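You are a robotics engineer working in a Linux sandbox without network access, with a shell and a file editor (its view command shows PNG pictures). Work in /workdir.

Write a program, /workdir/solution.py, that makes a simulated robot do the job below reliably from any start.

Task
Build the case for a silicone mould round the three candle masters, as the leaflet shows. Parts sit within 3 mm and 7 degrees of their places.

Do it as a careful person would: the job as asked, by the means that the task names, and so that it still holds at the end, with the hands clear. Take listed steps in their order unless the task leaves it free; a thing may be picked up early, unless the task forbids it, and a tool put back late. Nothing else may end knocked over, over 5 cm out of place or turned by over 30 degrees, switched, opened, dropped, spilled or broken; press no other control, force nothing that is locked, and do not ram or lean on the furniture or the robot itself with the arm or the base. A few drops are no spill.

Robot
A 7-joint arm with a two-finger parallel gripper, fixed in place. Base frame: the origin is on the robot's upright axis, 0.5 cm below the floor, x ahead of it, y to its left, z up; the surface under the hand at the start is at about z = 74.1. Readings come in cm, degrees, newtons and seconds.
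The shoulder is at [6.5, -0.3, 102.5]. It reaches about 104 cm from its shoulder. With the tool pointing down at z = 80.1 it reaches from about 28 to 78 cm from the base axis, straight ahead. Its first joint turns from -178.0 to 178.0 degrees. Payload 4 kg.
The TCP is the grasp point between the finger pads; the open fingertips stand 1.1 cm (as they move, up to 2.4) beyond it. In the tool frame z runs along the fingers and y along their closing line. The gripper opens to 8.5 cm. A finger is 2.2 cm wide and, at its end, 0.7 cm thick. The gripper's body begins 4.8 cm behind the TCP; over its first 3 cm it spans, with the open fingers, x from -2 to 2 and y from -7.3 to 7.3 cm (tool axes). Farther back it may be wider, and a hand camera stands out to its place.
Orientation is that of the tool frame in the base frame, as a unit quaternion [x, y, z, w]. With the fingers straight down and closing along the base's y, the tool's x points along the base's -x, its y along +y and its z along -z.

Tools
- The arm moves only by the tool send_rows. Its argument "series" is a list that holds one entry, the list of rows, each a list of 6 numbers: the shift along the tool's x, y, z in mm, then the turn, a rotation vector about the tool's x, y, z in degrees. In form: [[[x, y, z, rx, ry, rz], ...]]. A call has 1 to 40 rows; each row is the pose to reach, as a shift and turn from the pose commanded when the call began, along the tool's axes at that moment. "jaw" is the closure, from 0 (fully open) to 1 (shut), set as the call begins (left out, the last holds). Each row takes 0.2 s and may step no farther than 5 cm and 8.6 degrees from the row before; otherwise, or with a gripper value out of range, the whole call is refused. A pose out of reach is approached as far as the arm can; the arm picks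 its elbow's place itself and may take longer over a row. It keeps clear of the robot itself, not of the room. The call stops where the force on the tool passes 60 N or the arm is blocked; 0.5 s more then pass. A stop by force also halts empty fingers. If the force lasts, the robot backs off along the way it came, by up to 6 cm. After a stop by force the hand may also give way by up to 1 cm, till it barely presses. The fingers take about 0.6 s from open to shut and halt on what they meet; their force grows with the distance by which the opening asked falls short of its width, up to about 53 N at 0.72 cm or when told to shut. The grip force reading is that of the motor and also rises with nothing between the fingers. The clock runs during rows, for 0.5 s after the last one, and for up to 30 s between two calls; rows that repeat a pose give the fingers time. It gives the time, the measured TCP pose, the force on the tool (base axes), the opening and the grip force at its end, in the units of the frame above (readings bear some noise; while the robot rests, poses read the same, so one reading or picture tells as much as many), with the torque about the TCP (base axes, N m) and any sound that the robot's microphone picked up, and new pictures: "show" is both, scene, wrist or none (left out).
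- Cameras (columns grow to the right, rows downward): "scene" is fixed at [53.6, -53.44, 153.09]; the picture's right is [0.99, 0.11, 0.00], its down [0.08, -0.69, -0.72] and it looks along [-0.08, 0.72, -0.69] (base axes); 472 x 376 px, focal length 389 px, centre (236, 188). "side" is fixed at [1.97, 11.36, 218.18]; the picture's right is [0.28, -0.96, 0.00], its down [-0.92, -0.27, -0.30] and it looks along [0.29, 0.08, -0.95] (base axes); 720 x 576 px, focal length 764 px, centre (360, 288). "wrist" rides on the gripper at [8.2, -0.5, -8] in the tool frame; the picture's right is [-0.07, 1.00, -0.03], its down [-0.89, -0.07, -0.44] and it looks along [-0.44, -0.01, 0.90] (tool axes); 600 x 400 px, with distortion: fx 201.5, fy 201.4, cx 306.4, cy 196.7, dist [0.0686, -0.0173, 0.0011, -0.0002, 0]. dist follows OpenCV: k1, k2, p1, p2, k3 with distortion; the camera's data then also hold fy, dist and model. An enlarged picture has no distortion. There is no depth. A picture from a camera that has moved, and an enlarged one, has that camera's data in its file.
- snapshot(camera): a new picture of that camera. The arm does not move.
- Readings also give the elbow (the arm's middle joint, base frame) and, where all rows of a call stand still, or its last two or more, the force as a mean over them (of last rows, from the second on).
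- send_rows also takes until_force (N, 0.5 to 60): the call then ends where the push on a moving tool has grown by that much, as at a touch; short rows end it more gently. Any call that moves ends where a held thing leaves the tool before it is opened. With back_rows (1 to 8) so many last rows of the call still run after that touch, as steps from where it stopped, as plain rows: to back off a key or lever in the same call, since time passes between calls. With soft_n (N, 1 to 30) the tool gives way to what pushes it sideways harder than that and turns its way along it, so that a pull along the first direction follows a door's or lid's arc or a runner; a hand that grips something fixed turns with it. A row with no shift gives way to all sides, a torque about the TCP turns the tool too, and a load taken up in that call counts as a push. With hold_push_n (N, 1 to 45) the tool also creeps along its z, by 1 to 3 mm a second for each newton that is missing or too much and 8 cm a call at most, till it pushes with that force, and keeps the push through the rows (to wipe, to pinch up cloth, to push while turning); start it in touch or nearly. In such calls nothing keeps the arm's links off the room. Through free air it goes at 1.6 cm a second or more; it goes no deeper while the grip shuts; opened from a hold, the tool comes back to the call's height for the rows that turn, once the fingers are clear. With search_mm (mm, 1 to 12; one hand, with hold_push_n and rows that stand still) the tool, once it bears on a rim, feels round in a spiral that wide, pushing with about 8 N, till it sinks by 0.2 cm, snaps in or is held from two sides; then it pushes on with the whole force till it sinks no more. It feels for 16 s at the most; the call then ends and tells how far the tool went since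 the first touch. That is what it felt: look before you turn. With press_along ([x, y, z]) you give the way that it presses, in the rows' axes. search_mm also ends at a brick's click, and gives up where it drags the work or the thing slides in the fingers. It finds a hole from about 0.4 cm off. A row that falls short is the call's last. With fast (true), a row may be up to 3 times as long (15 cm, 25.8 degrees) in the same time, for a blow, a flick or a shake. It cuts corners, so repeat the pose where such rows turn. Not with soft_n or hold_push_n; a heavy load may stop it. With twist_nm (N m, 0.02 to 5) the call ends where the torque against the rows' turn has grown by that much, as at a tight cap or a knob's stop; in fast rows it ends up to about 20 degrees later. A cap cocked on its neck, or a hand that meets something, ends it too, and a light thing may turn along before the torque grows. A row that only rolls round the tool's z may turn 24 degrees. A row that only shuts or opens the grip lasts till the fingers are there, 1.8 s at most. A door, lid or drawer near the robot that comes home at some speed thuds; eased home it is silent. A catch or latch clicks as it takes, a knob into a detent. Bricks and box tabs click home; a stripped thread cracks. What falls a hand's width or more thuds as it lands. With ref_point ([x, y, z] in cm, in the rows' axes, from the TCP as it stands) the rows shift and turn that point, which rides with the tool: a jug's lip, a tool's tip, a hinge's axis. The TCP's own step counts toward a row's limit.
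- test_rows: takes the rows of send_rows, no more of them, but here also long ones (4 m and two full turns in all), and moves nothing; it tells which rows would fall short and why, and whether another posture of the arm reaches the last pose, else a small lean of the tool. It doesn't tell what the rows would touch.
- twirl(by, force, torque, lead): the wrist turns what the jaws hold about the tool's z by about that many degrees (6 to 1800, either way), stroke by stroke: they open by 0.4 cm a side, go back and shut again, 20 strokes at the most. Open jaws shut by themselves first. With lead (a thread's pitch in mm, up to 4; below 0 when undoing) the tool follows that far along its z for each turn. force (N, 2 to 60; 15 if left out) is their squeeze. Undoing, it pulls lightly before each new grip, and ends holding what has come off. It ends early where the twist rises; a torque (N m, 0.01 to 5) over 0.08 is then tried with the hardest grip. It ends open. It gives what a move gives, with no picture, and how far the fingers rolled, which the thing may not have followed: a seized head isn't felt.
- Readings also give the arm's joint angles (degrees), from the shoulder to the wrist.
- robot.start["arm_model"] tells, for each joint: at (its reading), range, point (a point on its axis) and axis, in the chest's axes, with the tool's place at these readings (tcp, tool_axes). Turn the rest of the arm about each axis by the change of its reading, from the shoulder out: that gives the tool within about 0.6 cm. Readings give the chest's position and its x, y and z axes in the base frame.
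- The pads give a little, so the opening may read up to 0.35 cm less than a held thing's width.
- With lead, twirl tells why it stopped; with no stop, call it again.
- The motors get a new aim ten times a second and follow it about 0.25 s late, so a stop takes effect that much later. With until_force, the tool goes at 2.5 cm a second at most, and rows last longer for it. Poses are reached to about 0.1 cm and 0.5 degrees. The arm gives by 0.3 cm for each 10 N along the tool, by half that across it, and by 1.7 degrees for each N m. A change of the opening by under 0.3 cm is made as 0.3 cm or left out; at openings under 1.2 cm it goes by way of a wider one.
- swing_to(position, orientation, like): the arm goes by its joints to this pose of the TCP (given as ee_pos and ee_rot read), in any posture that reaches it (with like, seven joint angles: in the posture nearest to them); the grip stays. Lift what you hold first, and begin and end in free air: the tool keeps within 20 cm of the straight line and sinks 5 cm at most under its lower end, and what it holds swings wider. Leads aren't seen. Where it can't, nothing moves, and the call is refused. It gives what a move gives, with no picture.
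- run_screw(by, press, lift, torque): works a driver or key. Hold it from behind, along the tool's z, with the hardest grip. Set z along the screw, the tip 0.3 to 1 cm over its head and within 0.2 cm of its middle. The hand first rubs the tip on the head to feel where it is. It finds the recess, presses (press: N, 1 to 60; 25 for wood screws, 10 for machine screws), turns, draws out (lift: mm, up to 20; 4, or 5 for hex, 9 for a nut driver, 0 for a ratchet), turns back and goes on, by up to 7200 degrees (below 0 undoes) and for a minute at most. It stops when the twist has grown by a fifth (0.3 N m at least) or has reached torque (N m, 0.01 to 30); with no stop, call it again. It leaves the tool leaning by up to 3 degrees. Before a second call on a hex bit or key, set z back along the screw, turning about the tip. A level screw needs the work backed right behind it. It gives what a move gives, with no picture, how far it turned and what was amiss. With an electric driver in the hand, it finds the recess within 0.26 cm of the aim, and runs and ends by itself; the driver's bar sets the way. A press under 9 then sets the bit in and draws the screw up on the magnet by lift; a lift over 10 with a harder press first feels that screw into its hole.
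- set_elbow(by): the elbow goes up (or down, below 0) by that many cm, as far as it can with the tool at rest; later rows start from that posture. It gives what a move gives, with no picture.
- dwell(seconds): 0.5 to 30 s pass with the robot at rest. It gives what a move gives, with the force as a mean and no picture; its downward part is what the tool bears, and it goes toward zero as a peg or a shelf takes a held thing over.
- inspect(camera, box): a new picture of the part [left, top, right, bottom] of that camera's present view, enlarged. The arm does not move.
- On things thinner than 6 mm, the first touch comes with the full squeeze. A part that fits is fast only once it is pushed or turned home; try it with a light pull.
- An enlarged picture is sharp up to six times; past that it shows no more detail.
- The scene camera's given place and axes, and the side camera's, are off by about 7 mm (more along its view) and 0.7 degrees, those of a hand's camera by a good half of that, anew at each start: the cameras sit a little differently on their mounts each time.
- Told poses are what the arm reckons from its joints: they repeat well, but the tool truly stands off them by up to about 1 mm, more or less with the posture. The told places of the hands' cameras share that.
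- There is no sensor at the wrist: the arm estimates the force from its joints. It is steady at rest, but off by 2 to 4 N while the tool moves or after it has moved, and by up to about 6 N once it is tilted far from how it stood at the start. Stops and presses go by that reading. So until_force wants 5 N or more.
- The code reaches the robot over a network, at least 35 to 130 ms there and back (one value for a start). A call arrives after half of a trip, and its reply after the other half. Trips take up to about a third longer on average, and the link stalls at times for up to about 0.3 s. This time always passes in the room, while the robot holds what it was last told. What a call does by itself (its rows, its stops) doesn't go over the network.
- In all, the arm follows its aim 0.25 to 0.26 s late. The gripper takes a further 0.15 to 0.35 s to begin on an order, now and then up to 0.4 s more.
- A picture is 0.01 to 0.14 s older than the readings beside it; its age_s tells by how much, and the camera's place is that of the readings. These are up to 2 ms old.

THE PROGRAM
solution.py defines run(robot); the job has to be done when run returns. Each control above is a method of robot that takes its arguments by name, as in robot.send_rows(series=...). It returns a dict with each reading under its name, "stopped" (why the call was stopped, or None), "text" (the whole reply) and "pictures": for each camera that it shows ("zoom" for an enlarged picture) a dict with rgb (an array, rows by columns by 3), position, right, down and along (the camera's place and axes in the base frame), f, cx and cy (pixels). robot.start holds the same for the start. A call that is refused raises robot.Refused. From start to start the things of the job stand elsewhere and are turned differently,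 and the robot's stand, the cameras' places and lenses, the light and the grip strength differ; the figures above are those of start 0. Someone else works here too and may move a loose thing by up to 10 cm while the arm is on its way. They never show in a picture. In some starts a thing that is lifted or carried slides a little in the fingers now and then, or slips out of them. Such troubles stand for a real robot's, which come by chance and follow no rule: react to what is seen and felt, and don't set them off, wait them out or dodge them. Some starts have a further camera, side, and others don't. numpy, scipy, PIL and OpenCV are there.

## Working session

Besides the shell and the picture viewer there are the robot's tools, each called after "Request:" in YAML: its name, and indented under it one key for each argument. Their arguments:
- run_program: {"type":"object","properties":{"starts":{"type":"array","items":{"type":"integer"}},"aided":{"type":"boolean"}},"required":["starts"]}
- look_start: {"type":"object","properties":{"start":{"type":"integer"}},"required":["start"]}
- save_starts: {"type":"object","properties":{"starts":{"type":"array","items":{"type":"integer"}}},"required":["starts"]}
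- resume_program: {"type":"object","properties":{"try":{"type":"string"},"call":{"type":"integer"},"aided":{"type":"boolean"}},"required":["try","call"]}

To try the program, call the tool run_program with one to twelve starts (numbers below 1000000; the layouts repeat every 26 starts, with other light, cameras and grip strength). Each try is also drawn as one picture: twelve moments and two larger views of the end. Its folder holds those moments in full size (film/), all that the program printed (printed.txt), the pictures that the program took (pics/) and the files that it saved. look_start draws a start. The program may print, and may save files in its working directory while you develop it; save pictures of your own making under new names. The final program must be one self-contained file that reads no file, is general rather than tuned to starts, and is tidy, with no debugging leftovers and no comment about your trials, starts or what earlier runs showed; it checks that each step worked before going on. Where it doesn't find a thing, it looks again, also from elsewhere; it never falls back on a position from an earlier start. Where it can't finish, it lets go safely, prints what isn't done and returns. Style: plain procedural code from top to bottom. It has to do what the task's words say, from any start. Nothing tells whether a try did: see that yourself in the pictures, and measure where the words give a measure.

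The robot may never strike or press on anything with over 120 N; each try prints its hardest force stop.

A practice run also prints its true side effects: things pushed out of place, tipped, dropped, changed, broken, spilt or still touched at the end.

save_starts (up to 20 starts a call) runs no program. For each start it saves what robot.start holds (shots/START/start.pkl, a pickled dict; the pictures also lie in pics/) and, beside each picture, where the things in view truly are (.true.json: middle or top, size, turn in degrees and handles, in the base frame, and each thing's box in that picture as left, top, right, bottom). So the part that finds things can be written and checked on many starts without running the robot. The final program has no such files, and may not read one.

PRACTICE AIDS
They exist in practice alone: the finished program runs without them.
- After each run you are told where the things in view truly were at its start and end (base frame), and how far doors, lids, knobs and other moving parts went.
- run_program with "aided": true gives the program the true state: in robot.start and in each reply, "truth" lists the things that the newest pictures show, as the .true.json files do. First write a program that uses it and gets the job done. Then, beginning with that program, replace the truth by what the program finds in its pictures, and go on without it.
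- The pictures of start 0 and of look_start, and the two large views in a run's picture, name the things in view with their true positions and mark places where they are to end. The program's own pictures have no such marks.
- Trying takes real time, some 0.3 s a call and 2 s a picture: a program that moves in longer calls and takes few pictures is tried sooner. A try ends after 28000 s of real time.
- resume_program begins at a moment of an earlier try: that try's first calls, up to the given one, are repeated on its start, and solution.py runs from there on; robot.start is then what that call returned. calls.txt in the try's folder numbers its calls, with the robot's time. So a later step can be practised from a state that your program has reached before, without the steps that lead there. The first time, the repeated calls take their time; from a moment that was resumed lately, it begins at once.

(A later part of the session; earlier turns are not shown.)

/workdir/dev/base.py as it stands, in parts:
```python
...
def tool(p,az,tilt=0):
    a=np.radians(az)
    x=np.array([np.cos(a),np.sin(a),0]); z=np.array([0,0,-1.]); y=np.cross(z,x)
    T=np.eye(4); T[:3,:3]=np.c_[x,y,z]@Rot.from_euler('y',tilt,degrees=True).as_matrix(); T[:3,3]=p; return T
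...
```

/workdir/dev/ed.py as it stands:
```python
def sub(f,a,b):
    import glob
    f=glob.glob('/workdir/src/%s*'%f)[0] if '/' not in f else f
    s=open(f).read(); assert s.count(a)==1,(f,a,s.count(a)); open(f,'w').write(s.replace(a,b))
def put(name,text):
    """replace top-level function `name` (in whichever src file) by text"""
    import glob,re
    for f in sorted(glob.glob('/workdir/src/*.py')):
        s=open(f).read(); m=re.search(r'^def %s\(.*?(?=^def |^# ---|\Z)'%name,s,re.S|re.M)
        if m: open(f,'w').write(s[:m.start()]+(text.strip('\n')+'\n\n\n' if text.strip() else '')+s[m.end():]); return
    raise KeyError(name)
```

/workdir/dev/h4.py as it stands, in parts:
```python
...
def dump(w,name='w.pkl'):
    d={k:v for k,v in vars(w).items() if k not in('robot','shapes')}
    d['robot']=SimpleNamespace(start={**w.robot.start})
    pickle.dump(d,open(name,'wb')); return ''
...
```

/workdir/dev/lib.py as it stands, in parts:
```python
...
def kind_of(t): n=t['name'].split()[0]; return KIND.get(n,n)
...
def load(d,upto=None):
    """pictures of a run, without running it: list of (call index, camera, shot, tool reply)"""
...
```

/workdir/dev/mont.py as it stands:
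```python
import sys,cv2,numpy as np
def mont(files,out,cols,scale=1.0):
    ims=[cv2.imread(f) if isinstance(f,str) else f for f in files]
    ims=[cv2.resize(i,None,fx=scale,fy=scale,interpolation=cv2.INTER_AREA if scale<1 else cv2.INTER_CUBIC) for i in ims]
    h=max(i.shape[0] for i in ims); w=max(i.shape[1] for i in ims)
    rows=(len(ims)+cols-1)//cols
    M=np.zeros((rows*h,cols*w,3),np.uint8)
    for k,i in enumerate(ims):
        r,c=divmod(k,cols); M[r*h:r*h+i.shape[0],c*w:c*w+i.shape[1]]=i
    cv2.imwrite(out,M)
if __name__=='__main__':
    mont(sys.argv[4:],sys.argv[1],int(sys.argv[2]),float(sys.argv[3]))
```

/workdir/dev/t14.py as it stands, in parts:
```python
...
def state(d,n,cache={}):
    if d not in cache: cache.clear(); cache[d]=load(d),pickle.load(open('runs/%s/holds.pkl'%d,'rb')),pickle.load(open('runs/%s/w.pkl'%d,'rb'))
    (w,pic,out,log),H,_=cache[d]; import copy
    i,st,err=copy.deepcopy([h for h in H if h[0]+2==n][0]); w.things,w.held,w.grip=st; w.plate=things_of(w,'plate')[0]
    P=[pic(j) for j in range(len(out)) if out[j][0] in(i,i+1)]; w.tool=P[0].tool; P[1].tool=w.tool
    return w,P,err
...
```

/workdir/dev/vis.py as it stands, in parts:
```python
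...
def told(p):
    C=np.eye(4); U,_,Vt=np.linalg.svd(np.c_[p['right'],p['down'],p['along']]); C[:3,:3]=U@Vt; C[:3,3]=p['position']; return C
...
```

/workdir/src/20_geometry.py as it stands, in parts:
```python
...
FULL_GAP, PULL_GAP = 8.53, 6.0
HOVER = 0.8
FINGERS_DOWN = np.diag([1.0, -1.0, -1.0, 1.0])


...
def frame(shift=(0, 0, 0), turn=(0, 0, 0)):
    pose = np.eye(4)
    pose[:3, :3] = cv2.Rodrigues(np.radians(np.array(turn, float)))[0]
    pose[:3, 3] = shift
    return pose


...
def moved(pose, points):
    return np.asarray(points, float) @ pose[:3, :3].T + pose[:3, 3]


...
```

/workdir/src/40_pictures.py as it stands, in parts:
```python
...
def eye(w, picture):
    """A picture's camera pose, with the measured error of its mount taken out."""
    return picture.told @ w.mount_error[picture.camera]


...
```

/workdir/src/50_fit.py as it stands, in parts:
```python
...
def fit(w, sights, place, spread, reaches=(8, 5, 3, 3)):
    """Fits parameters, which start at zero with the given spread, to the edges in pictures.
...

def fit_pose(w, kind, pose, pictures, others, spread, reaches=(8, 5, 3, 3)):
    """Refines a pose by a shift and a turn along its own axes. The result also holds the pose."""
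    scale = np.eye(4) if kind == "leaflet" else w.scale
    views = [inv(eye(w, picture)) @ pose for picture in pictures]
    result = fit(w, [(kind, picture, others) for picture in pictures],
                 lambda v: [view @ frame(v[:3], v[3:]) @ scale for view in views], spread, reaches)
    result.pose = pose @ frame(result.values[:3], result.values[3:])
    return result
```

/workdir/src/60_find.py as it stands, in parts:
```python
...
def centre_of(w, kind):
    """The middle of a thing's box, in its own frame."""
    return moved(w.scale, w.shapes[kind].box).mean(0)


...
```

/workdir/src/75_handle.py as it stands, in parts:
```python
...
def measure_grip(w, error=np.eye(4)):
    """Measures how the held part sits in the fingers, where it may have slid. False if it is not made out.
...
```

```bash
cd /workdir && cat src/60_find.py src/62_leaflet.py src/63_fallen.py src/65_survey.py src/68_review.py
```

```text
# ---------------------------------------------------------------- finding the parts

def occupancy(w, kind, pictures, points, unseen=0.0):
    """How well the pictures agree that these points have the colour of this kind of thing."""
    total = count = 0.0
    for picture in pictures:
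        spots = pixels(picture, moved(inv(eye(w, picture)), points))
        free = sample(picture.free, spots)
        total, count = total + free * sample(likeness(w, picture, kind), spots), count + free
    lacking = np.maximum(min(2, len(pictures)) - count, 0)
    return ((total + lacking * np.sqrt(unseen)) / (count + lacking)) ** 2


def propose(w, kind, pictures, middle, half, stance=np.eye(4)):
    """The places and turns near the middle where the kind's shape best fills what has its colour."""
    shape, cell = w.shapes[kind], 0.4
    solid = stance @ w.scale
    box = moved(solid, shape.box)
    levels = box[:, 2].max() * np.array([0.45, 0.7, 0.9] if kind in PANELS else [0.1, 0.45, 0.8])
    grid = table_grid(middle, 0, w.plate.pose[2, 3], half, cell)
    layers = [occupancy(w, kind, pictures, grid + (0, 0, z)) for z in levels]
    yaws = np.arange(0, 180, 4 if np.ptp(box, axis=0)[:2].max() > 7 else 10)
    radius = cell * np.ceil((norm(box[:, :2], axis=1).max() + 2) / cell)
    merits = np.zeros((len(yaws),) + grid.shape[:2], np.float32)
    for (k, yaw), (z, layer) in product(enumerate(yaws), zip(levels, layers)):
        points = moved(inv(solid), table_grid((0, 0), -yaw, z, radius, cell))
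        distance = np.maximum(shape.low - points, points - shape.high).max(2)
        inside, ring = ramp(distance, cell / 2, -cell / 2), ramp(np.abs(distance - 1.2), 0.8, 0.6)
        merits[k] += cv2.filter2D(layer, -1, inside / inside.sum() - ring / ring.sum()) / len(levels)
    best = merits.max(0)
    peaks = np.argwhere((best == ndimage.maximum_filter(best, 9)) & (best > 0.2))
    peaks = sorted(map(tuple, peaks), key=lambda peak: -best[peak])[:25]
    return [upright(grid[peak], yaws[merits[(..., *peak)].argmax()]) @ stance for peak in peaks]


def add_thing(w, kind, pose):
    w.things.append(SimpleNamespace(kind=kind, pose=pose, seat=None, lost=False, begun=False))
    return w.things[-1]


def group_of(w, kind):
    """The things that stand together with this one, and their poses from it: a long panel's rack."""
    if kind != "long":
        return [(kind, np.eye(4))]
    shifts = {"long": (0, 0, SLOT_FLOOR), "short": (0, 2 * SLOT_Y, SLOT_FLOOR), "block": (0, SLOT_Y, 0)}
    return [(member, frame(moved(w.scale, shift))) for member, shift in shifts.items()]


def fit_on_table(w, group, pose, pictures, others, reaches=(6, 4, 3)):
    """Refines the place and the turn of a group of things that rests on the table."""
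    members = [SimpleNamespace(kind=kind, pose=pose @ offset) for kind, offset in group]
    views = [(picture, inv(eye(w, picture))) for picture in pictures]

    def unpack(v):
        return upright(pose[:3, 3] + v[:3], v[3]) @ frame(-pose[:3, 3]) @ pose

    sights = [(m.kind, picture, others + [n for n in members if n is not m]) for m in members for picture, _ in views]
    result = fit(w, sights, lambda v: [view @ unpack(v) @ offset @ w.scale for _, offset in group for _, view in views],
                 (1, 1, 0.08, 15), reaches)
    result.pose = unpack(result.values)
    return result


def recognise(w, group, pose, pictures, others):
    """The best fit of the group near a proposed pose, over the turns that its colour leaves open."""
    kind = group[0][0]
    middle = moved(pose @ w.scale, w.shapes[kind].box).mean(0)
    showing = [p for p in pictures if sample(p.free, pixels(p, moved(inv(eye(w, p)), [middle])))[0] > 0.5]
    showing = sorted(showing, key=lambda p: norm(eye(w, p)[:3, 3] - middle) / p.f)[:4] or pictures[:1]
    turns = (0, 180) if len(group) > 1 else (0,) if kind in PANELS + ("tie",) or pose[2, 2] < 0.9 else (0, 30, -30)
    results = [fit_on_table(w, group, pose @ upright((0, 0, 0), turn), showing, others) for turn in turns]
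    return max(results, key=lambda result: result.share)


def centre_of(w, kind):
    """The middle of a thing's box, in its own frame."""
    return moved(w.scale, w.shapes[kind].box).mean(0)


def distance_to(w, thing, points, growth=0.0):
    """How far points lie outside a thing's box, grown by so much; below zero inside it."""
    shape, points = w.shapes[thing.kind], moved(inv(solid_pose(w, thing)), points)
    return (np.maximum(shape.low - points, points - shape.high) - growth).max(-1)


def within(w, thing, points, growth):
    return distance_to(w, thing, points, growth) < 0


def overlaps(w, kind, pose, others):
    """Whether a thing at this pose would have its middle in one of the others, or its foot in the plate."""
    middle = moved(pose, centre_of(w, kind))
    foot = np.r_[middle[:2], moved(pose @ w.scale, w.shapes[kind].skin)[:, 2].min() + 1.3]
    return any(within(w, thing, foot if thing.kind == "plate" else middle, 0.0 if thing.kind in BASES else 0.5)
               for thing in others)


def hunt(merit, span, step, count):
    """The parameters, within the span of zero, that have most merit: a random search that narrows."""
    dice = np.random.default_rng(0)
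    trials = dice.uniform(-1, 1, (count, len(span))) * span
    for width in np.geomspace(2, 0.3, 8):
        best = trials[np.argsort(-merit(trials))[:30]]
        trials = np.repeat(best, 30, 0) + dice.normal(size=(900, len(span))) * step * width
        trials = np.vstack([best, trials.clip(np.negative(span), span)])
    return best[0]


def find_leaflet(w, pictures):
    """Finds the white sheet that leans behind the plate. False if it is not seen."""
    marks = [(x, 0.03 * sign, sign) for x, sign in product(np.linspace(-0.45, 0.45, 7), (-1, 1))]
    marks += [(side * (0.5 - 0.03 * sign), up, sign)
              for side, up, sign in product((-1, 1), (0.04, 0.12, 0.2, 0.3), (-1, 1))]
    across, up, signs = np.array(marks).T
    behind = upright(w.plate.pose[:3, 3], bearing(w, w.plate.pose[:3, 3]) - 90) @ frame((0, 20, 0))

    def merit(trials):
        x, y, yaw, width, lean = trials.T[..., None] + np.reshape((0, 0, 0, 40, 30), (5, 1, 1))
        flat = x + 1j * y + width * (across + 1j * up * np.sin(np.radians(lean))) * np.exp(1j * np.radians(yaw))
        points = np.dstack([flat.real, flat.imag, width * up * np.cos(np.radians(lean))])
        return occupancy(w, "leaflet", pictures, moved(behind, points), 0.5) @ signs / (signs > 0).sum()

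    x, y, yaw, width, lean = hunt(merit, (30, 25, 50, 9, 6), (1, 1, 2, 1.5, 2), 60000)
    pose = behind @ upright((x, y, 0), yaw) @ frame(turn=(-30 - lean, 0, 0))

    def unpack(v):
        return pose @ frame(v[:3], v[3:6]) @ np.diag([1 + width / 40 + v[6]] * 3 + [1])

    result = fit(w, [("leaflet", picture, w.things) for picture in pictures],
                 lambda v: [inv(eye(w, picture)) @ unpack(v) for picture in pictures],
                 (1, 1, 1, 3, 2, 2, 0.05), (14, 10, 6, 4))
    if result.share < 0.6:
        return False
    w.leaflet = add_thing(w, "leaflet", unpack(result.values))
    return True


def read_leaflet(w):
    """The masters from left to right in the leaflet's view from above, or None. Turns the plate's axes to match."""
    if w.plate.pose[:3, 0] @ w.leaflet.pose[:3, 0] < 0:
        w.plate.pose = w.plate.pose @ upright((0, 0, 0), 180)
    points = moved(w.leaflet.pose, cuboid(np.arange(10.5, 18.5, 0.1), [0], np.arange(4, 9.5, 0.1)))
    middle = points.mean(0)
    for yaw, tilt, lean in ((0, 50, 0), (-90, 0, -20), (90, 0, 20)):
        if travel(w, view_pose(w, middle, bearing(w, middle) + yaw, 30, tilt, lean, lean)):
            pictures = [take_picture(w, points)]
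            inks = {kind: ndimage.uniform_filter(occupancy(w, kind, pictures, points).reshape(80, -1), 11)
                    for kind in MASTERS}
            LOG('ink', [(round(float(i.max()), 2), int(i.max(1).argmax())) for i in inks.values()])
            if all(ink.max() > 0.2 for ink in inks.values()):
                return sorted(MASTERS, key=lambda kind: inks[kind].max(1).argmax())
    return None


def tumbled_poses(w, kind, pictures, middle, half, others):
    """For each patch of the kind's colour near the middle, the poses at any tilt in which its shape fills it."""
    shape, cell, centre = w.shapes[kind], 0.4, centre_of(w, kind)
    corner = np.r_[middle[:2] - half, w.plate.pose[2, 3] - cell]
    grid = corner + cell * np.moveaxis(np.indices((round(2 * half / cell),) * 2 + (30,)), 0, -1)
    volume = occupancy(w, kind, pictures, grid)
    for thing in others:
        volume[within(w, thing, grid, 0.0 if thing.kind in BASES else 0.6)] = 0
    blurred = ndimage.gaussian_filter(volume, 3, mode="constant")
    peaks = np.argwhere((blurred == ndimage.maximum_filter(blurred, 15)) & (blurred > 0.08))
    normals = (shape.left + shape.right) / norm(shape.left + shape.right, axis=1, keepdims=True)
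    outer = np.random.default_rng(0).choice(np.flatnonzero(outside_by(shape, shape.points + normals) > 0.5), 70)
    marks = np.vstack([moved(w.scale, shape.points[outer]) + out * normals[outer] - centre for out in (-0.35, 0.8)])
    for peak in sorted(map(tuple, peaks), key=lambda peak: -blurred[peak])[:4]:
        poses = []
        for stance in (frame(), frame(turn=(90, 0, 0)), frame(turn=(0, 180 if kind in MASTERS else 90, 0))):
            def merit(trials):
                turns = Rotation.from_euler("ZYX", trials[:, 3:], degrees=True).as_matrix()
                points = turns @ moved(stance, marks).T + (grid[peak] - corner + trials[:, :3])[..., None]
                filled = ndimage.map_coordinates(volume, points.transpose(1, 0, 2) / cell, order=1)
                return filled @ np.repeat((1.0, -0.5), 70) / 70 - np.abs(trials[:, 4:]).sum(1) / 1500

            reach = 1 + 0.7 * np.ptp(marks, axis=0).max() / 2
            best = hunt(merit, (reach, reach, 3, 180, 45, 45), (0.5, 0.5, 0.4, 6, 5, 7), 8000)
            pose = frame(grid[peak] + best[:3], Rotation.from_euler("ZYX", best[3:], degrees=True).as_rotvec(degrees=True))
            poses += [pose @ upright((0, 0, 0), yaw) @ stance @ frame(-centre)
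                      for yaw in (range(0, 360, 45) if kind in MASTERS else (0, 180) if kind == "post" else (0,))]
        yield poses


# ---------------------------------------------------------------- the survey of the table

def things_of(w, *kinds):
    return [thing for thing in w.things if thing.kind in kinds]


def all_but(w, *things):
    return [other for other in w.things if not any(other is thing for thing in things)]


def find_kind(w, kind, pictures):
    """Adds the things of this kind that the pictures show. True once all of them are known."""
    group = group_of(w, kind)
    proposals = propose(w, kind, pictures, w.plate.pose[:3, 3], 76) if len(things_of(w, kind)) < COUNTS[kind] else []
    for pose in proposals:
        if len(things_of(w, kind)) < COUNTS[kind] and not overlaps(w, kind, pose, w.things):
            result = recognise(w, group, pose, pictures, w.things)
            on_edge, in_view = [count.reshape(len(group), -1).sum(1) for count in (result.on_edge, result.in_view)]
            if result.share > 0.66 and (on_edge > 0.45 * np.maximum(in_view, 80)).all():
                for member, offset in group:
                    add_thing(w, member, result.pose @ offset)
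    return len(things_of(w, kind)) == COUNTS[kind]


def stretched(w, by):
    """The kit's scale with this change upright, about the level of the plate's top."""
    return frame((0, 0, -PLATE_TOP * by)) @ (w.scale + np.diag([0, 0, by, 0]))


def stretch_kit(w, by):
    for thing in w.things:
        thing.pose = raised(thing.pose, -PLATE_TOP * by)
    w.scale[2, 2] += by


def measure_heights(w, pictures):
    """Fits the kit's upright scale to the posts and masters."""
    things = things_of(w, "post", *MASTERS)
    pairs = list(product(range(len(things)), pictures))

    def place(v):
        poses = [thing.pose @ upright((x, y, 0), yaw) @ stretched(w, v[-1])
                 for thing, (x, y, yaw) in zip(things, v[:-1].reshape(-1, 3))]
        return [inv(eye(w, picture)) @ poses[k] for k, picture in pairs]

    values = fit(w, [(things[k].kind, picture, all_but(w, things[k])) for k, picture in pairs], place,
                 (0.3, 0.3, 5) * len(things) + (0.15,), (10, 7, 5, 3, 3)).values
    for thing, (x, y, yaw) in zip(things, values[:-1].reshape(-1, 3)):
        thing.pose = thing.pose @ upright((x, y, 0), yaw)
    stretch_kit(w, values[-1])


def survey(w):
    """Looks over the table, from further sides while something is missing. True if all is found."""
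    pictures = []
    for yaw, sides, height in ((-90, range(-62, 44, 15), 31), (90, range(-40, 51, 15), 33),
                               (-120, range(-60, 49, 12), 29)):
        for side in sides:
            if travel(w, overlook(w, side, w.plate.pose[2, 3] + height, yaw)):
                pictures.append(take_picture(w))
        found = [find_wall(w, pictures), bool(things_of(w, "leaflet")) or find_leaflet(w, pictures)]
        for kind in MASTERS + ("post",):
            find_kind(w, kind, pictures)
        if things_of(w, "post"):
            measure_heights(w, pictures)
        if all(found + [find_kind(w, kind, pictures) for kind in COUNTS if kind != "short"]):
            return True
    return False


def find_wall(w, pictures):
    """Finds the table's near edge, and its left edge along the wall. False if they are not seen."""
    ahead = upright(w.plate.pose[:3, 3], bearing(w, w.plate.pose[:3, 3]))
    share, inset = np.array(list(product(np.linspace(0.1, 1, 14), (-4, -1.5, -0.5, -0.2, 0.2, 0.5, 1.5, 4)))).T
    typical = np.array([0, 55, 25])

    def contrasts(trials):
        yaw, left, front = (trials + typical).T[..., None]
        edges = np.array([45 * share - 1j * inset, inset - 60j * share])[:, None]
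        flat = np.exp(1j * np.radians(yaw)) * (1j * left - front + edges)
        points = moved(ahead, np.stack([flat.real, flat.imag, 0 * flat.real], -1))
        return occupancy(w, "table", pictures, points, 0.5) @ np.sign(inset) / (inset > 0).sum()

    best = hunt(lambda trials: contrasts(trials).sum(0), (40, 40, 25), (1.0, 1.0, 1.5), 10000)
    yaw, left, front = best + typical
    LOG('wall', best + typical, contrasts(best[None]).ravel())
    if contrasts(best[None]).min() > 0.3:
        w.wall = np.r_[direction(yaw - 90), left] @ inv(ahead)
        w.brink = np.r_[direction(yaw), front] @ inv(ahead)
    return w.wall[:2].any()


def calibrate_scene_camera(w):
    """Measures the error of the fixed camera's mount, and the kit's upright scale again, from plate and parts."""
    things = [w.plate] + things_of(w, "post", "tie", *MASTERS)
    close = take_picture(w, corners_of(w, w.plate), 5.0, "scene")
    pictures = [close] + [take_picture(w, corners_of(w, thing), 4.0, "scene") for thing in things[1:]]
    _, spots, normals = outline(w.shapes["plate"], close, inv(close.told) @ solid_pose(w, w.plate))
    grey = likeness(w, close, "plate")

    def merit(shifts):
        return sum(np.sign(-k) * sample(grey, spots + k * normals + shifts[:, None]).mean(1) for k in (-8, -3, 3, 8))

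    right, down = np.degrees(hunt(merit, (0.06 * close.f,) * 2, (2, 2), 2000) / close.f)
    error = frame(turn=(down, -right, 0))
    for count, reaches in ((1, (12, 8, 5)), (len(things), (20, 14, 10, 6, 4, 3))):
        pairs = list(zip(things, pictures))[:count]
        result = fit(w, [(thing.kind, picture, all_but(w, thing)) for thing, picture in pairs],
                     lambda v: [inv(picture.told @ error @ frame(v[:3], v[3:6])) @ thing.pose @ stretched(w, v[6])
                                for thing, picture in pairs], (0.7, 0.7, 1.2, 0.7, 0.7, 0.7, 0.02), reaches)
        error = error @ frame(result.values[:3], result.values[3:6])
    if result.share > 0.6:
        stretch_kit(w, result.values[6])
        w.mount_error["scene"] = error
        w.calibrated.append("scene")


# ---------------------------------------------------------------- looking again

def look_at(w, thing, margin=2.0):
    """Enlarged pictures of a thing from the calibrated cameras."""
    return [take_picture(w, corners_of(w, thing), margin, camera) for camera in w.calibrated]


def look_round(w, middle, half):
    """Pictures of a part of the table from several sides."""
    region, pictures = middle + lathed([(half, 0), (half, 5)]), []
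    for yaw, tilt, lean, aside in ((-90, -22, 0, 0), (-90, 10, 22, 12), (-90, 0, -8, -17), (-50, 35, 0, 0)):
        if travel(w, view_pose(w, middle, bearing(w, middle) + yaw, 32, tilt, lean, aside)):
            pictures.append(take_picture(w, region, 0))
    return pictures + [take_picture(w, region, 0, w.calibrated[-1])]


def riders(w, thing):
    """The parts that stand on the plate or in a block."""
    return [part for part in things_of(w, *COUNTS) if thing.kind in BASES and part is not w.held
            and within(w, thing, moved(part.pose, centre_of(w, part.kind)), (0, 0, 12))]


def set_pose(w, thing, pose):
    """Gives a thing a new pose, and takes along what stands on it.

    A part within 3 mm and 7 degrees of a seat sits in it. Once it does, it takes twice that to doubt it.
    """
    for part in riders(w, thing):
        part.pose = pose @ inv(thing.pose) @ part.pose
    centre, former = centre_of(w, thing.kind), thing.seat
    thing.pose, thing.lost, thing.seat = pose, False, None
    for seat, turn in product([seat for seat in w.seats if seat.kind == thing.kind], turns_of(w, thing.kind)):
        error = inv(pose_of(seat) @ turn) @ pose
        if max(norm(moved(error, centre) - centre) / 0.3, norm(turn_of(error)) / 7) < 1 + (seat is former):
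            thing.pose, thing.seat = pose_of(seat) @ turn, seat


def credibility(w, kind, result, pictures, others):
    """How much a fit is to be believed, from 0 to 1, by edges and colour; 0 if it floats or cuts into a part."""
    surface = moved(result.pose @ w.scale, w.shapes[kind].skin)
    height = surface[:, 2].min() - w.plate.pose[2, 3]
    gaps = np.array([outside_by(w.shapes[t.kind], moved(inv(solid_pose(w, t)), surface)) for t in others])
    cuts = (gaps[[t.kind in COUNTS for t in others]] < -0.3).sum()
    if overlaps(w, kind, result.pose, others) or cuts > 2 or height < -0.5 or min(height, gaps.min()) > 1:
        return 0.0
    core = (3 * surface + surface.mean(0)) / 4
    colours = [sample(likeness(w, p, kind), pixels(p, moved(inv(eye(w, p)), core)))[unhidden(w, p, core, others)]
               for p in pictures]
    colour = 1.0 if kind in BASES else np.concatenate(colours + [[0]]).mean()
    return result.on_edge.sum() / (result.in_view.sum() + 50) * ramp(colour, 0.15, 0.35)


def landmarks(w, thing):
    """The other things whose places are sure, whatever has become of this one."""
    return [other for other in all_but(w, thing, *riders(w, thing)) if not other.lost]


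def shown_in(w, thing, pictures):
    """False if the pictures show the place of a thing without it."""
    result = fit_pose(w, thing.kind, thing.pose, pictures, all_but(w, thing), (0.2, 0.2, 0.2, 2, 2, 2), (14, 9, 6, 4))
    LOG('still', thing.kind, result.values, result.on_edge, result.in_view)
    return result.share > 0.45 or result.in_view.sum() < 25 * len(pictures)


def confirm(w, thing, pictures):
    """Measures a resting thing anew. False, and the thing counts as lost, if it is not about where it was."""
    play = [(0.5, 0.002), (0.5, 0.002), (0.002, 3)] if thing.kind in BASES else [(0.5, 0.4), (0.5, 0.4), (0.15, 5)]
    spread = (np.abs(thing.pose[:3, :3]).T @ play).T.ravel()
    spread[3] += 3 * (thing.kind in PANELS)
    result = fit_pose(w, thing.kind, thing.pose, pictures, all_but(w, thing), spread, (6, 4, 3))
    if result.share < 0.8:
        wider = fit_pose(w, thing.kind, thing.pose, pictures, all_but(w, thing), spread, (20, 14, 9, 6, 4))
        result = wider if wider.share > result.share + 0.07 else result
    LOG('confirm', thing.kind, result.values, result.on_edge, result.in_view)
    belief = credibility(w, thing.kind, result, pictures, landmarks(w, thing)) if thing.lost else result.share
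    if belief > (0.45 if thing.kind in BASES else 0.6):
        set_pose(w, thing, result.pose)
    elif result.in_view.sum() > 40:
        thing.lost = True
    return not thing.lost


def sightings(w, thing, pictures, middle, half, others):
    """Fits of a lost thing near the middle: resting on the table or at a block, then lying in any way."""
    kind, guesses = thing.kind, []
    if kind in PANELS:
        for block in things_of(w, "block"):
            shifts = product((0, -3, 3), (-SLOT_Y, SLOT_Y), (SLOT_FLOOR, BLOCK_TOP))
            if norm(block.pose[:3, 3] - middle) < half:
                guesses.append([block.pose @ frame(moved(w.scale, shift)) for shift in shifts])
        flat = frame((0, 0, size_of(w, kind)[1] / 2), (90, 0, 0)) @ frame(-centre_of(w, kind))
        guesses += [[pose @ inv(flat) @ upright((0, 0, 0), yaw) @ flat for yaw in (0, 90)]
                    for pose in propose(w, kind, pictures, middle, half, flat) if not overlaps(w, kind, pose, others)][:4]
    else:
        group = [(member.kind, inv(thing.pose) @ member.pose) for member in [thing] + riders(w, thing)]
        poses = [pose for pose in propose(w, kind, pictures, middle, half) if not overlaps(w, kind, pose, others)]
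        for pose in poses[:6]:
            yield [recognise(w, group, pose, pictures, others)]
    for poses in chain(guesses, [] if kind in BASES else tumbled_poses(w, kind, pictures, middle, half, others)):
        yield [fit_pose(w, kind, pose, pictures, others, (1, 1, 1, 15, 15, 15), (16, 11, 8, 5, 3)) for pose in poses]


def search(w, thing, pictures, middle, half):
    """Gives a lost thing the pose at which the pictures show it, if they do."""
    others, pose, most = landmarks(w, thing), None, 0.69
    for results in sightings(w, thing, pictures, middle, half, others):
        for result in results:
            belief = credibility(w, thing.kind, result, pictures, others) if result.share > most else 0
            if belief > most:
                pose, most = result.pose, belief
        if most > 0.8:
            break
    LOG('search', thing.kind, most, pose is not None and (moved(pose, centre_of(w, thing.kind)), pose[2, :3]))
    if pose is not None:
        flipped = thing.kind == "plate" and pose[:3, 0] @ thing.pose[:3, 0] < 0
        set_pose(w, thing, pose @ upright((0, 0, 0), 180 * flipped))


def review(w, place, half=17.0):
    """Looks at a place from several sides, and finds again what is no longer where it was."""
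    middle = np.r_[place[:2], w.plate.pose[2, 3]]
    pictures = look_round(w, middle, half)
    for kinds in (BASES, COUNTS):
        things = [thing for thing in things_of(w, *kinds) if thing is not w.held]
        for thing in things:
            distance = norm(thing.pose[:2, 3] - middle[:2])
            if distance < half or (distance < half + 10 and not shown_in(w, thing, pictures)):
                confirm(w, thing, pictures)
        for thing in things:
            if thing.lost:
                search(w, thing, pictures, middle, half + 7)


def seek(w, thing):
    """Looks for a lost thing further round the place where it was last known. False if it is not seen."""
    place = thing.pose[:3, 3]
    for away, yaw in ((0, 0), (24, 90), (24, -90), (18, 180), (18, 0)):
        if thing.lost:
            review(w, place + away * direction(bearing(w, place) + yaw), 24.0)
    return not thing.lost
```

```bash
cd /workdir && ls dev && for f in mk.sh final.sh res.sh sum.sh lg.sh h4.py h5.py rec.py ed.py lib.py; do echo "--- $f"; cat dev/$f; done
```

```text
D0.npy
base.py
cal0.py
calls.py
col.py
collect.py
ed.py
ev.py
final.sh
geo.py
h0.py
h1.py
h2.py
h3.py
h4.py
h5.py
h6.py
lg.sh
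lib.py
mk.sh
mont.py
old_75_handle.txt
rec.py
replay.py
res.sh
sets.pkl
show.py
stops.py
sum.sh
t1.py
t10.py
t11.py
t12.py
t13.py
t14.py
t15.py
t2.py
t3.py
t4.py
t5.py
t6.py
t7.py
t8.py
t9.py
tail.sh
truth.py
vis.py
--- mk.sh
#!/bin/bash
cd /workdir; cat src/*.py "$@" > solution.py; python3 -m py_compile solution.py && wc -l solution.py
--- final.sh
#!/bin/bash
# builds the clean solution.py: src without the LOG lines
cd /workdir; cat src/*.py | grep -v "LOG(" > solution.py; python3 -m py_compile solution.py && wc -l solution.py
awk 'length>120{print "long line",NR,length}' solution.py; python3 -m pyflakes solution.py 2>/dev/null
--- res.sh
#!/bin/bash
# dev/res.sh RUN LOGINDEX [extra.py]: builds a resume program, prints the call to resume at
cd /workdir; echo "RESUME=('$1',$2)" > /tmp/res.py; dev/mk.sh dev/rec.py dev/h4.py /tmp/res.py dev/h6.py $3
python3 -c "
import pickle; s,l=pickle.load(open('runs/$1/log.pkl','rb')); print('call',sum(not isinstance(r,str) for n,k,r in l[:$2]))"
--- sum.sh
#!/bin/bash
# notable events of runs: dev/sum.sh 016 [start]
for d in /workdir/runs/$1_start${2:-*}; do echo "=== $(basename $d)"; grep -E "touch False|\['wrist'\]|==|LOST|FAILED|REVIEW|search|TRUTH|SLID|PUSH|PULL" $d/log.txt | grep -vE "cost [1-9] pick \[|TRUTH panel block" | sed 's/; the commanded pose is now the measured one//; s/stopped in row/row/; s/candle master//; s/array//g; s/the held thing left the tool/SLIP/; s/  */ /g' | cut -c1-125 | head -${3:-22}; done
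--- lg.sh
#!/bin/bash
# dev/lg.sh RUNDIR a b : log lines between call indices
awk -F'[][]' -v a=$2 -v b=$3 '$2+0>=a && $2+0<=b' /workdir/runs/$1/log.txt | sed -E 's/; the commanded pose.*//; s/stopped in row [0-9]+: the f[a-z ]*/STOP /; s/array//g; s/  */ /g; s/\[ /[/g; s/ \]/]/g; s/\b0\././g' | cut -c1-125
--- h4.py

np.set_printoptions(precision=2,suppress=True,linewidth=250)
LOGF=open('log.txt','w')
def LOG(*a): print('[%d]'%len(ROB.log),*[round(float(x),2) if isinstance(x,float) else x for x in a],file=LOGF,flush=True)
def dump(w,name='w.pkl'):
    d={k:v for k,v in vars(w).items() if k not in('robot','shapes')}
    d['robot']=SimpleNamespace(start={**w.robot.start})
    pickle.dump(d,open(name,'wb')); return ''
def SAY(pl,seat):
    if pl.rest is None: return 'cost %.0f SLIDE %s yaw %.0f tilt %.0f gap %.1f'%(pl.cost,(pl.way[-1]-pl.way[2])[:2,3],turn_of(pl.way[-1]@inv(pl.way[2]))[2],np.degrees(np.arcsin(pl.way[0][2,0])),pl.gap)
    g=inv(pl.grip.pose); t=lambda p:np.degrees(np.arcsin(p[2,:2])).round()
    return 'cost %.0f pick %s put %s x%.1f w%.1f r%.0f -> %s'%(pl.cost,t(pl.pick.way[0]) if hasattr(pl.pick,'way') else 'held',t(pl.put.way[0]),g[0,3],pl.grip.width,norm((pl.part.pose[:3,3]-W.shoulder)[:2]),'seat' if pl.rest is seat else ('SLOT' if pl.rest.base else 'TABLE')+str(pose_of(pl.rest)[2,:3]))
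KNOWN=[]
def spy(w):
    if not KNOWN: return
    for c in ('side','scene'):
        if c in w.robot.start['pictures']: break
    for t in w.robot.snapshot(camera=c).get('truth') or []:
        if not any(k['name']==t['name'] and norm(np.subtract(k['centre'],t['centre']))<.25 for k in KNOWN):
            KNOWN.append(t); z=t['foot_top_z'][0]-w.plate.pose[2,3]
            if t['name'] not in('leaflet','white tray') and (t['tilt']>1 or z<.65): LOG('TRUTH',t['name'],t['centre'],t['yaw'],t['tilt'],'z0 %.1f'%z)
_run,_mw,_rv=run,make_world,review
def make_world(robot):
    global W
    W=_mw(robot); return W
def review(w,place,half=17.0):
    LOG('REVIEW',place); dump(w,'wr%d.pkl'%len(ROB.log)); _rv(w,place,half); spy(w)
def run(robot):
    global ROB
    ROB=Rec(robot); KNOWN.extend(robot.start.get('truth') or [])
    try: _run(ROB)
    finally: ROB.save(); dump(W)
_mg0=measure_grip; HOLDS=[]
def measure_grip(w,error=np.eye(4)):
    import copy
    HOLDS.append((len(ROB.log),copy.deepcopy((w.things,w.held,w.grip)),error)); pickle.dump(HOLDS,open('holds.pkl','wb')); return _mg0(w,error)
--- h5.py

# drop harness: lets go of chosen parts just after they were lifted
DROP={'bubble':1,'fluted':1,'stepped':1,'post':2,'tie':2}
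DROPPED=[]
_mg=measure_grip
def measure_grip(w,error=np.eye(4)):
    p=w.held; rng=np.random.default_rng(int(w.reply['time_s']*10))
    if DROP.get(p.kind,0)>0 and not any(p is q for q in DROPPED):
        DROP[p.kind]-=1; DROPPED.append(p)
        goal=frame((*rng.normal(0,.4,2),0))@w.aim
        if p.kind in MASTERS+('tie',): goal=off_wall(w,goal@frame(turn=(rng.choice([-1,1])*48,0,0)))
        glide(w,[within_reach(w,goal)]); set_gap(w,w.gap+.6); set_gap(w,0); LOG('LOST by harness',p.kind)
        return False
    return _mg(w,error)
--- rec.py

# ---- development harness: records every call
import pickle, time, traceback
class Rec:
    def __init__(s, robot):
        s.r=robot; s.start=robot.start; s.Refused=robot.Refused; s.log=[]
    def __getattr__(s,n):
        def f(**k):
            try: r=getattr(s.r,n)(**k)
            except s.Refused as e:
                s.log.append((n,k,str(e))); raise
            q=dict(r); q['pictures']={c:{**p,'rgb':None} for c,p in r.get('pictures',{}).items()}
            s.log.append((n,k,q)); return r
        return f
    def save(s): pickle.dump((s.start,s.log),open('log.pkl','wb'))
--- ed.py
def sub(f,a,b):
    import glob
    f=glob.glob('/workdir/src/%s*'%f)[0] if '/' not in f else f
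    s=open(f).read(); assert s.count(a)==1,(f,a,s.count(a)); open(f,'w').write(s.replace(a,b))
def put(name,text):
    """replace top-level function `name` (in whichever src file) by text"""
    import glob,re
    for f in sorted(glob.glob('/workdir/src/*.py')):
        s=open(f).read(); m=re.search(r'^def %s\(.*?(?=^def |^# ---|\Z)'%name,s,re.S|re.M)
        if m: open(f,'w').write(s[:m.start()]+(text.strip('\n')+'\n\n\n' if text.strip() else '')+s[m.end():]); return
    raise KeyError(name)
--- lib.py
import sys,glob,pickle,time; sys.path.insert(0,'/workdir/dev')
from mont import mont
for _f in sorted(glob.glob('/workdir/src/*.py')): exec(compile(open(_f).read(),_f,'exec'))
np.set_printoptions(precision=2,suppress=True,linewidth=170)
SH=make_shapes()
def sets(only=None):
    for k,(w,P,T) in sorted(pickle.load(open('/workdir/dev/sets.pkl','rb')).items()):
        if only and k not in only: continue
        w.shapes=SH
        for p in P: p.rgb=cv2.GaussianBlur(p.raw.astype(np.float32),(0,0),0.8); p.free=p.free.astype(np.float32)
        yield k,w,P,T
        for p in P: p.rgb=None; p.maps={}; p.free=None
KIND={'mould':'plate','corner':'post','panel':'block'}
def kind_of(t): n=t['name'].split()[0]; return KIND.get(n,n)
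def true_thing(t):
    k=kind_of(t); return SimpleNamespace(kind=k,pose=upright([*t['centre'][:2],t['foot_top_z'][0]],t['yaw']+(90 if k=='tie' else 0)),placed=False)
def draw(w,p,things,im=None,col=(0,255,0)):
    im=np.clip(p.rgb[:,:,::-1],0,255).astype('uint8').copy() if im is None else im
    for t in things:
        for q in outline(w.shapes[t.kind],p,inv(eye(w,p))@solid_pose(w,t))[1]:
            if 0<=q[0]<im.shape[1]-1 and 0<=q[1]<im.shape[0]-1: im[int(round(q[1])),int(round(q[0]))]=col
    return im
def load(d,upto=None):
    """pictures of a run, without running it: list of (call index, camera, shot, tool reply)"""
    d=d if '/' in d else '/workdir/runs/'+d
    start,log=pickle.load(open(d+'/log.pkl','rb')); files=sorted(glob.glob(d+'/pics/*_zoom.png'),key=lambda f:int(f.split('/')[-1].split('_')[0]))
    w=SimpleNamespace(**pickle.load(open(d+'/w.pkl','rb'))); w.shapes=SH; w.held=None
    out=[];last=start;j=0
    for i,(n,k,r) in enumerate(log):
        if isinstance(r,str): continue
        if n=='inspect': out.append((i,k['camera'],r['pictures']['zoom'],files[j] if j<len(files) else None,last)); j+=1
        elif 'ee_pos' in r: last=r
    def pic(j):
        i,c,shot,f,last=out[j]; note(w,last); raw=cv2.imread(f)[:,:,::-1]
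        p=make_picture(w,c,{**shot,'rgb':raw}); p.raw=raw; p.tool=w.tool; p.gap=w.gap; p.call=i; return p
    return w,pic,out,log
def LOG(*a): print('   ',*a)
def calls(d,idx,wfile=None):
    """world + pictures taken at these call numbers"""
    w,pic,out,log=load(d)
    if wfile: vars(w).update(pickle.load(open('/workdir/runs/%s/%s'%(d,wfile),'rb'))); w.held=None
    return w,[pic(j) for i in idx for j in range(len(out)) if out[j][0]==i]
```

```bash
cd /workdir && cat dev/t14.py dev/t15.py dev/h6.py dev/calls.py dev/stops.py; ls runs | tail -30 | tr '\n' ' '; du -sh runs; df -h . | tail -1; nproc
```

```text
# overlays of the believed held part (before the measurement) on the measure_grip pictures: t14.py RUN n n ...
from lib import *
def state(d,n,cache={}):
    if d not in cache: cache.clear(); cache[d]=load(d),pickle.load(open('runs/%s/holds.pkl'%d,'rb')),pickle.load(open('runs/%s/w.pkl'%d,'rb'))
    (w,pic,out,log),H,_=cache[d]; import copy
    i,st,err=copy.deepcopy([h for h in H if h[0]+2==n][0]); w.things,w.held,w.grip=st; w.plate=things_of(w,'plate')[0]
    P=[pic(j) for j in range(len(out)) if out[j][0] in(i,i+1)]; w.tool=P[0].tool; P[1].tool=w.tool
    return w,P,err
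if __name__=='__main__':
    ims=[]
    for n in map(int,sys.argv[2:]):
        w,P,err=state(sys.argv[1],n); P[1].told=err@P[1].told; w.held.pose=w.tool@w.grip.pose
        for p in P:
            im=np.ascontiguousarray(p.raw[:,:,::-1]); pts,sp,nr=outline(w.shapes[w.held.kind],p,inv(eye(w,p))@solid_pose(w,w.held)); k=unhidden(w,p,moved(solid_pose(w,w.held),pts),all_but(w,w.held))
            for q in sp[k]: cv2.circle(im,tuple(np.round(q).astype(int).tolist()),1,(0,255,0),-1)
            ims.append(cv2.resize(im,(int(im.shape[1]*300/im.shape[0]),300),interpolation=cv2.INTER_AREA))
    mont([np.hstack(ims[i:i+2]) for i in range(0,len(ims),2)],'pics/m1.png',2)
# held panel: error of in-hand estimates against truth
from t14 import *
import lib
def truth_of(log,n,part):
    T=[t for i in (n-2,n-1) for t in log[i][2].get('truth') or [] if kind_of(t)==part.kind]
    c=moved(part.pose,centre_of(W,part.kind)); T=[t for t in T if norm(t['centre']-c)<3]
    return T[0] if T else None
rows=[]
for d in sorted(sum([glob.glob('runs/%s*'%r) for r in sys.argv[1:]],[])):
    d=d[5:]
    try: H=pickle.load(open('runs/%s/holds.pkl'%d,'rb'))
    except Exception: continue
    log=pickle.load(open('runs/%s/log.pkl'%d,'rb'))[1]
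    for n in [h[0]+2 for h in H if h[1][1].kind in PANELS][:16]:
        w,P,err=state(d,n); W=w; P[1].told=err@P[1].told; part=w.held; part.pose=w.tool@w.grip.pose; t=truth_of(log,n,part)
        if t is None: continue
        c=centre_of(w,part.kind); ray=moved(part.pose,c)-P[1].told[:3,3]; face=abs(ray@part.pose[:3,1])/norm(ray)
        def e(pose):
            pose=inv(err)@pose; v=pose[:3,:3].T@(moved(pose,c)-t['centre']); return [v[0],v[2],np.degrees(np.arccos(min(1,abs(pose[2,2]))))-min(t['tilt'],180-t['tilt'])]
        prior=e(part.pose); r=max((fit_pose(w,part.kind,part.pose,P[1:],all_but(w,part),(.6,.1,.6,.3,5,.3),re) for re in ((8,5,4),(32,22,15,10,7,5,4))),key=lambda r:r.share)
        lib.LOG=lambda *a:0; Q=list(P); lib.look_at=lambda *a:Q; P[1].told=inv(err)@P[1].told; measure_grip(w,err)
        rows.append((d,n,part.kind,not np.allclose(err,np.eye(4)),face,r.share,r.in_view[0],*prior,*e(part.pose),*e(r.pose)))
pickle.dump(rows,open('/tmp/rows.pkl','wb')); print(len(rows))

# resume harness: goes on from a pickled world (RESUME = run folder, log index)
def run(robot):
    global ROB,W
    ROB=Rec(robot); d=pickle.load(open('/workdir/runs/%s/wr%d.pkl'%RESUME,'rb')); ROB.start=d['robot'].start; KNOWN.extend(ROB.start.get('truth') or [])
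    w=W=SimpleNamespace(**d); w.robot=ROB; w.shapes=make_shapes()
    if not hasattr(w,'brink'): n=np.array([-w.wall[1],w.wall[0],0]); w.brink=np.r_[n,-n@w.shoulder-35]
    w.failed_holds=[]
    for t in w.things: t.seat=getattr(t,'seat',None)
    for t in things_of(w,*COUNTS): lost=t.lost; set_pose(w,t,t.pose); t.lost=lost
    l=[l for l in open('/workdir/runs/%s/log.txt'%RESUME[0]) if l.startswith('[%d] REVIEW'%RESUME[1])]
    w.easy_grips = {kind: [grip for grip in grips(w, kind) if grip.cost < 6] for kind in COUNTS}
    try:
        if l: review(w,np.array(l[0].split('[')[2].strip().rstrip(']').split(),float))
        build(w); print([s.kind for s in open_seats(w)]); withdraw(w)
    finally: ROB.save(); dump(w)
import sys,pickle,numpy as np,re
d=sys.argv[1] if '/' in sys.argv[1] else 'runs/'+sys.argv[1]; a,b=map(int,sys.argv[2:4])
start,log=pickle.load(open(d+'/log.pkl','rb')); L=open(d+'/log.txt').read().splitlines()
for i in range(a,b):
    for l in L:
        if l.startswith('[%d]'%i): print('   ',l[:150])
    n,k,r=log[i]
    if isinstance(r,str): print(i,n,'REFUSED',r); continue
    if 'ee_pos' in r and n not in('inspect','snapshot'): print(i,n[:5],len(k['series'][0]) if 'series' in k else '',{q:round(v,2) for q,v in k.items() if q in('jaw','until_force')} or '',r['ee_pos'],'F',r['force'],'g',r['finger_gap'],r['gripper_force'],np.round(r['joint angles']).astype(int) if len(sys.argv)>4 else '',(r['stopped'] or '')[:90])
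import sys,glob,pickle,numpy as np
for d in sorted(glob.glob('/workdir/runs/%s_start*'%sys.argv[1])):
    start,log=pickle.load(open(d+'/log.pkl','rb')); out=[]
    for i,(n,k,r) in enumerate(log):
        if isinstance(r,str) or 'force' not in r: continue
        F=np.linalg.norm(r['force']); s=r['stopped'] or ''
        if F>17 or (s and ('changed by' not in s or k.get('until_force',0)>8)): out.append('%d %s F%.0f %s'%(i,n,F,s[:50]))
        if r.get('sound') or 'thud' in r['text']: out.append('%d sound %s'%(i,r.get('sound')))
    print(d[-11:],out)
023_start109 024_start1 024_start10 024_start5 024_start8 025_start208 025_start210 025_start211 025_start212 025_start214 025_start215 025_start219 025_start220 025_start221 025_start223 025_start224 025_start225 026_start212 027_start215 027_start217 027_start222 027_start225 027_start226 027_start227 027_start228 027_start229 027_start230 027_start231 027_start232 027_start233 4.4G	runs
/dev/vda        252G  6.1G   76G   8% /
2
```

View /workdir/start0/pics/000_scene.png

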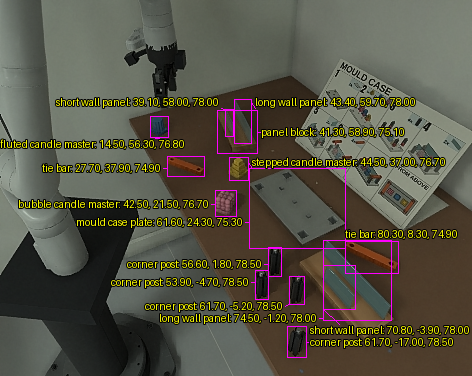

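```bash
cd /workdir && python3 -c "
import pickle,numpy as np
np.set_printoptions(precision=2,suppress=True,linewidth=200)
R=pickle.load(open('/tmp/rows.pkl','rb'))
print(len(R), sum(r[4]<.3 for r in R), sum(r[4]<.3 and r[3] for r in R), sum(r[3] for r in R))
for r in R:
    if r[4]<.35 and (max(map(abs,r[10:12]))>.25 or abs(r[12])>1.5): print(r[0],r[1],r[2],r[3],np.array(r[4:],float))
"
```

```text
192 66 36 108
025_start214 330 long False [  0.19   0.99 156.     0.    -0.37   0.24   0.03  -0.32   0.41   0.01  -0.12   0.17]
027_start217 320 short True [  0.12   0.79 114.    -0.1   -0.16   0.16   0.02   0.05   2.3    0.09   0.01   0.81]
027_start217 324 short True [  0.12   0.8  111.     0.03   0.06  -2.73   0.03   0.07  -2.84  -0.01   0.11  -2.87]
027_start222 296 short False [  0.14   0.92 129.    -0.1   -0.33   0.5   -0.08  -0.33   0.33  -0.35  -0.27   0.77]
027_start222 311 short True [  0.12   0.97 132.     0.12   0.11   0.22   0.12  -0.47   1.99   0.16   0.06   0.7 ]
027_start222 337 short False [  0.14   0.97 127.    -0.14  -0.78   0.12  -0.11  -0.76   0.1   -0.47  -0.53   0.47]
027_start222 370 short False [  0.15   0.95 129.    -0.22  -0.71  -0.47  -0.23  -0.23   2.11  -0.49  -0.49  -0.27]
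027_start232 220 long False [  0.04   1.   165.     1.    -0.17   0.08  -0.13  -0.82   6.32   0.87  -0.57   0.45]
027_start232 226 long True [  0.11   0.97 157.    -0.08  -0.89  -5.78  -0.07  -0.87  -5.69  -0.08  -0.39  -4.36]
027_start233 266 long True [  0.01   0.97 149.     0.25   0.32   0.4    0.94  -0.25  11.04  -0.13   0.1    2.  ]
027_start233 270 long True [  0.     1.   169.     0.92  -0.19 -10.81   0.67  -0.96  -9.56   1.21   0.01  -8.18]
027_start233 274 long True [  0.     0.87 154.     0.68  -0.87  -9.88   0.43  -1.63  -8.73   0.54  -0.96  -9.38]
027_start233 278 long True [  0.     0.82 164.     0.41  -1.72  -7.88   0.35  -1.72  -7.55  -0.11  -1.96  -5.36]
027_start233 318 short False [  0.25   0.99 137.     0.23  -0.32   0.42   0.27  -0.26   0.77   0.46  -0.31   0.53]
027_start233 340 short True [  0.24   0.99 135.    -0.05   0.08   0.1   -0.12  -0.27   2.77   0.39  -0.28   0.22]
027_start233 344 short True [  0.24   0.86 138.    -0.07  -0.32  -2.85  -0.07  -0.31  -2.84   0.08  -0.28  -2.16]
027_start233 367 short True [  0.24   0.88 142.    -0.04  -0.16  -1.9   -0.04  -0.13  -1.81  -0.19  -0.06  -1.86]
```

```bash
cd /workdir
python3 - <<'E'
import sys; sys.path.insert(0,'dev')
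from ed import *
put('fit_pose','''
def fit_pose(w, kind, pose, pictures, others, spread, reaches=(8, 5, 3, 3)):
    """Refines a pose by a shift and a turn along its own axes. The result also holds the pose.

    The fixed camera is given a little play, as it never quite agrees with the hand camera.
    """
    views = [(picture.camera == "scene", inv(eye(w, picture)) @ pose) for picture in pictures]

    def place(v):
        change = frame(v[:3], v[3:6]) @ w.scale
        return [frame((*v[6:] * fixed, 0)) @ view @ change for fixed, view in views]

    result = fit(w, [(kind, picture, others) for picture in pictures], place, np.r_[spread, PLAY, PLAY], reaches)
    result.pose = pose @ frame(result.values[:3], result.values[3:6])
    return result
''')
sub('20','HOVER = 0.8\n','HOVER = 0.8\nPLAY = 0.08\n')
E
grep -n "fit_pose(w, \"leaflet\"\|fit_pose(" src/*.py | cut -c1-120
cat > dev/t16.py <<'E'
# held parts: error of in-hand estimates against truth, for several settings of PLAY
from t14 import *
import lib,copy
def truth_of(log,n,part):
    T=[t for i in (n-2,n-1) for t in log[i][2].get('truth') or [] if kind_of(t)==part.kind]
    c=moved(part.pose,centre_of(W,part.kind)); T=[t for t in T if norm(t['centre']-c)<3]
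    return T[0] if T else None
rows=[]; PL=eval(sys.argv[2])
for d in sorted(sum([glob.glob('runs/%s*'%r) for r in sys.argv[3:]],[])):
    d=d[5:]
    try: H=pickle.load(open('runs/%s/holds.pkl'%d,'rb'))
    except Exception: continue
    log=pickle.load(open('runs/%s/log.pkl'%d,'rb'))[1]
    for n in [h[0]+2 for h in H][:36]:
        w,P,err=state(d,n); W=w; part=w.held; part.pose=w.tool@w.grip.pose; t=truth_of(log,n,part)
        if t is None: continue
        c=centre_of(w,part.kind); ray=moved(part.pose,c)-P[1].told[:3,3]; face=abs(ray@part.pose[:3,1])/norm(ray)
        def e(pose):
            pose=inv(err)@pose; v=pose[:3,:3].T@(moved(pose,c)-t['centre']); return [*v,np.degrees(np.arccos(min(1,abs(pose[2,2]))))-min(t['tilt'],180-t['tilt'])]
        out=[e(part.pose)]; g=w.grip.pose; told=P[1].told
        lib.LOG=lambda *a:0; Q=list(P); lib.look_at=lambda *a:Q
        for pl in PL:
            lib.PLAY=pl; P[1].told=told; w.grip.pose=g; part.pose=w.tool@g; measure_grip(w,err); out.append(e(part.pose))
        rows.append((d,n,part.kind,not np.allclose(err,np.eye(4)),face,np.array(out)))
pickle.dump(rows,open(sys.argv[1],'wb')); print(len(rows))
E
export OMP_NUM_THREADS=1 OPENBLAS_NUM_THREADS=1
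(time python3 dev/t16.py /tmp/ra.pkl "[.0005,.04,.1]" 027_start21 027_start22 ) 2>&1 | tail -4 &
(time python3 dev/t16.py /tmp/rb.pkl "[.0005,.04,.1]" 027_start23 025_start22 ) 2>&1 | tail -4; wait
```

```text
src/50_fit.py:100:def fit_pose(w, kind, pose, pictures, others, spread, reaches=(8, 5, 3, 3)):
src/68_review.py:60:    result = fit_pose(w, thing.kind, thing.pose, pictures, all_but(w, thing), (0.2, 0.2, 0.2, 2, 2, 
src/68_review.py:70:    result = fit_pose(w, thing.kind, thing.pose, pictures, all_but(w, thing), spread, (6, 4, 3))
src/68_review.py:72:        wider = fit_pose(w, thing.kind, thing.pose, pictures, all_but(w, thing), spread, (20, 14, 9,
src/68_review.py:100:        yield [fit_pose(w, kind, pose, pictures, others, (1, 1, 1, 15, 15, 15), (16, 11, 8, 5, 3)) 
src/75_handle.py:78:        result = fit_pose(w, part.kind, guess, pictures, all_but(w, part), spread, reaches)
src/75_handle.py:94:    seen = fit_pose(w, base.kind, base.pose, [take_picture(w, corners_of(w, base), 1.0)], all_but(w,

real	2m14.466s
user	2m3.154s
sys	0m3.399s

real	2m15.866s
user	2m3.630s
sys	0m3.857s
```

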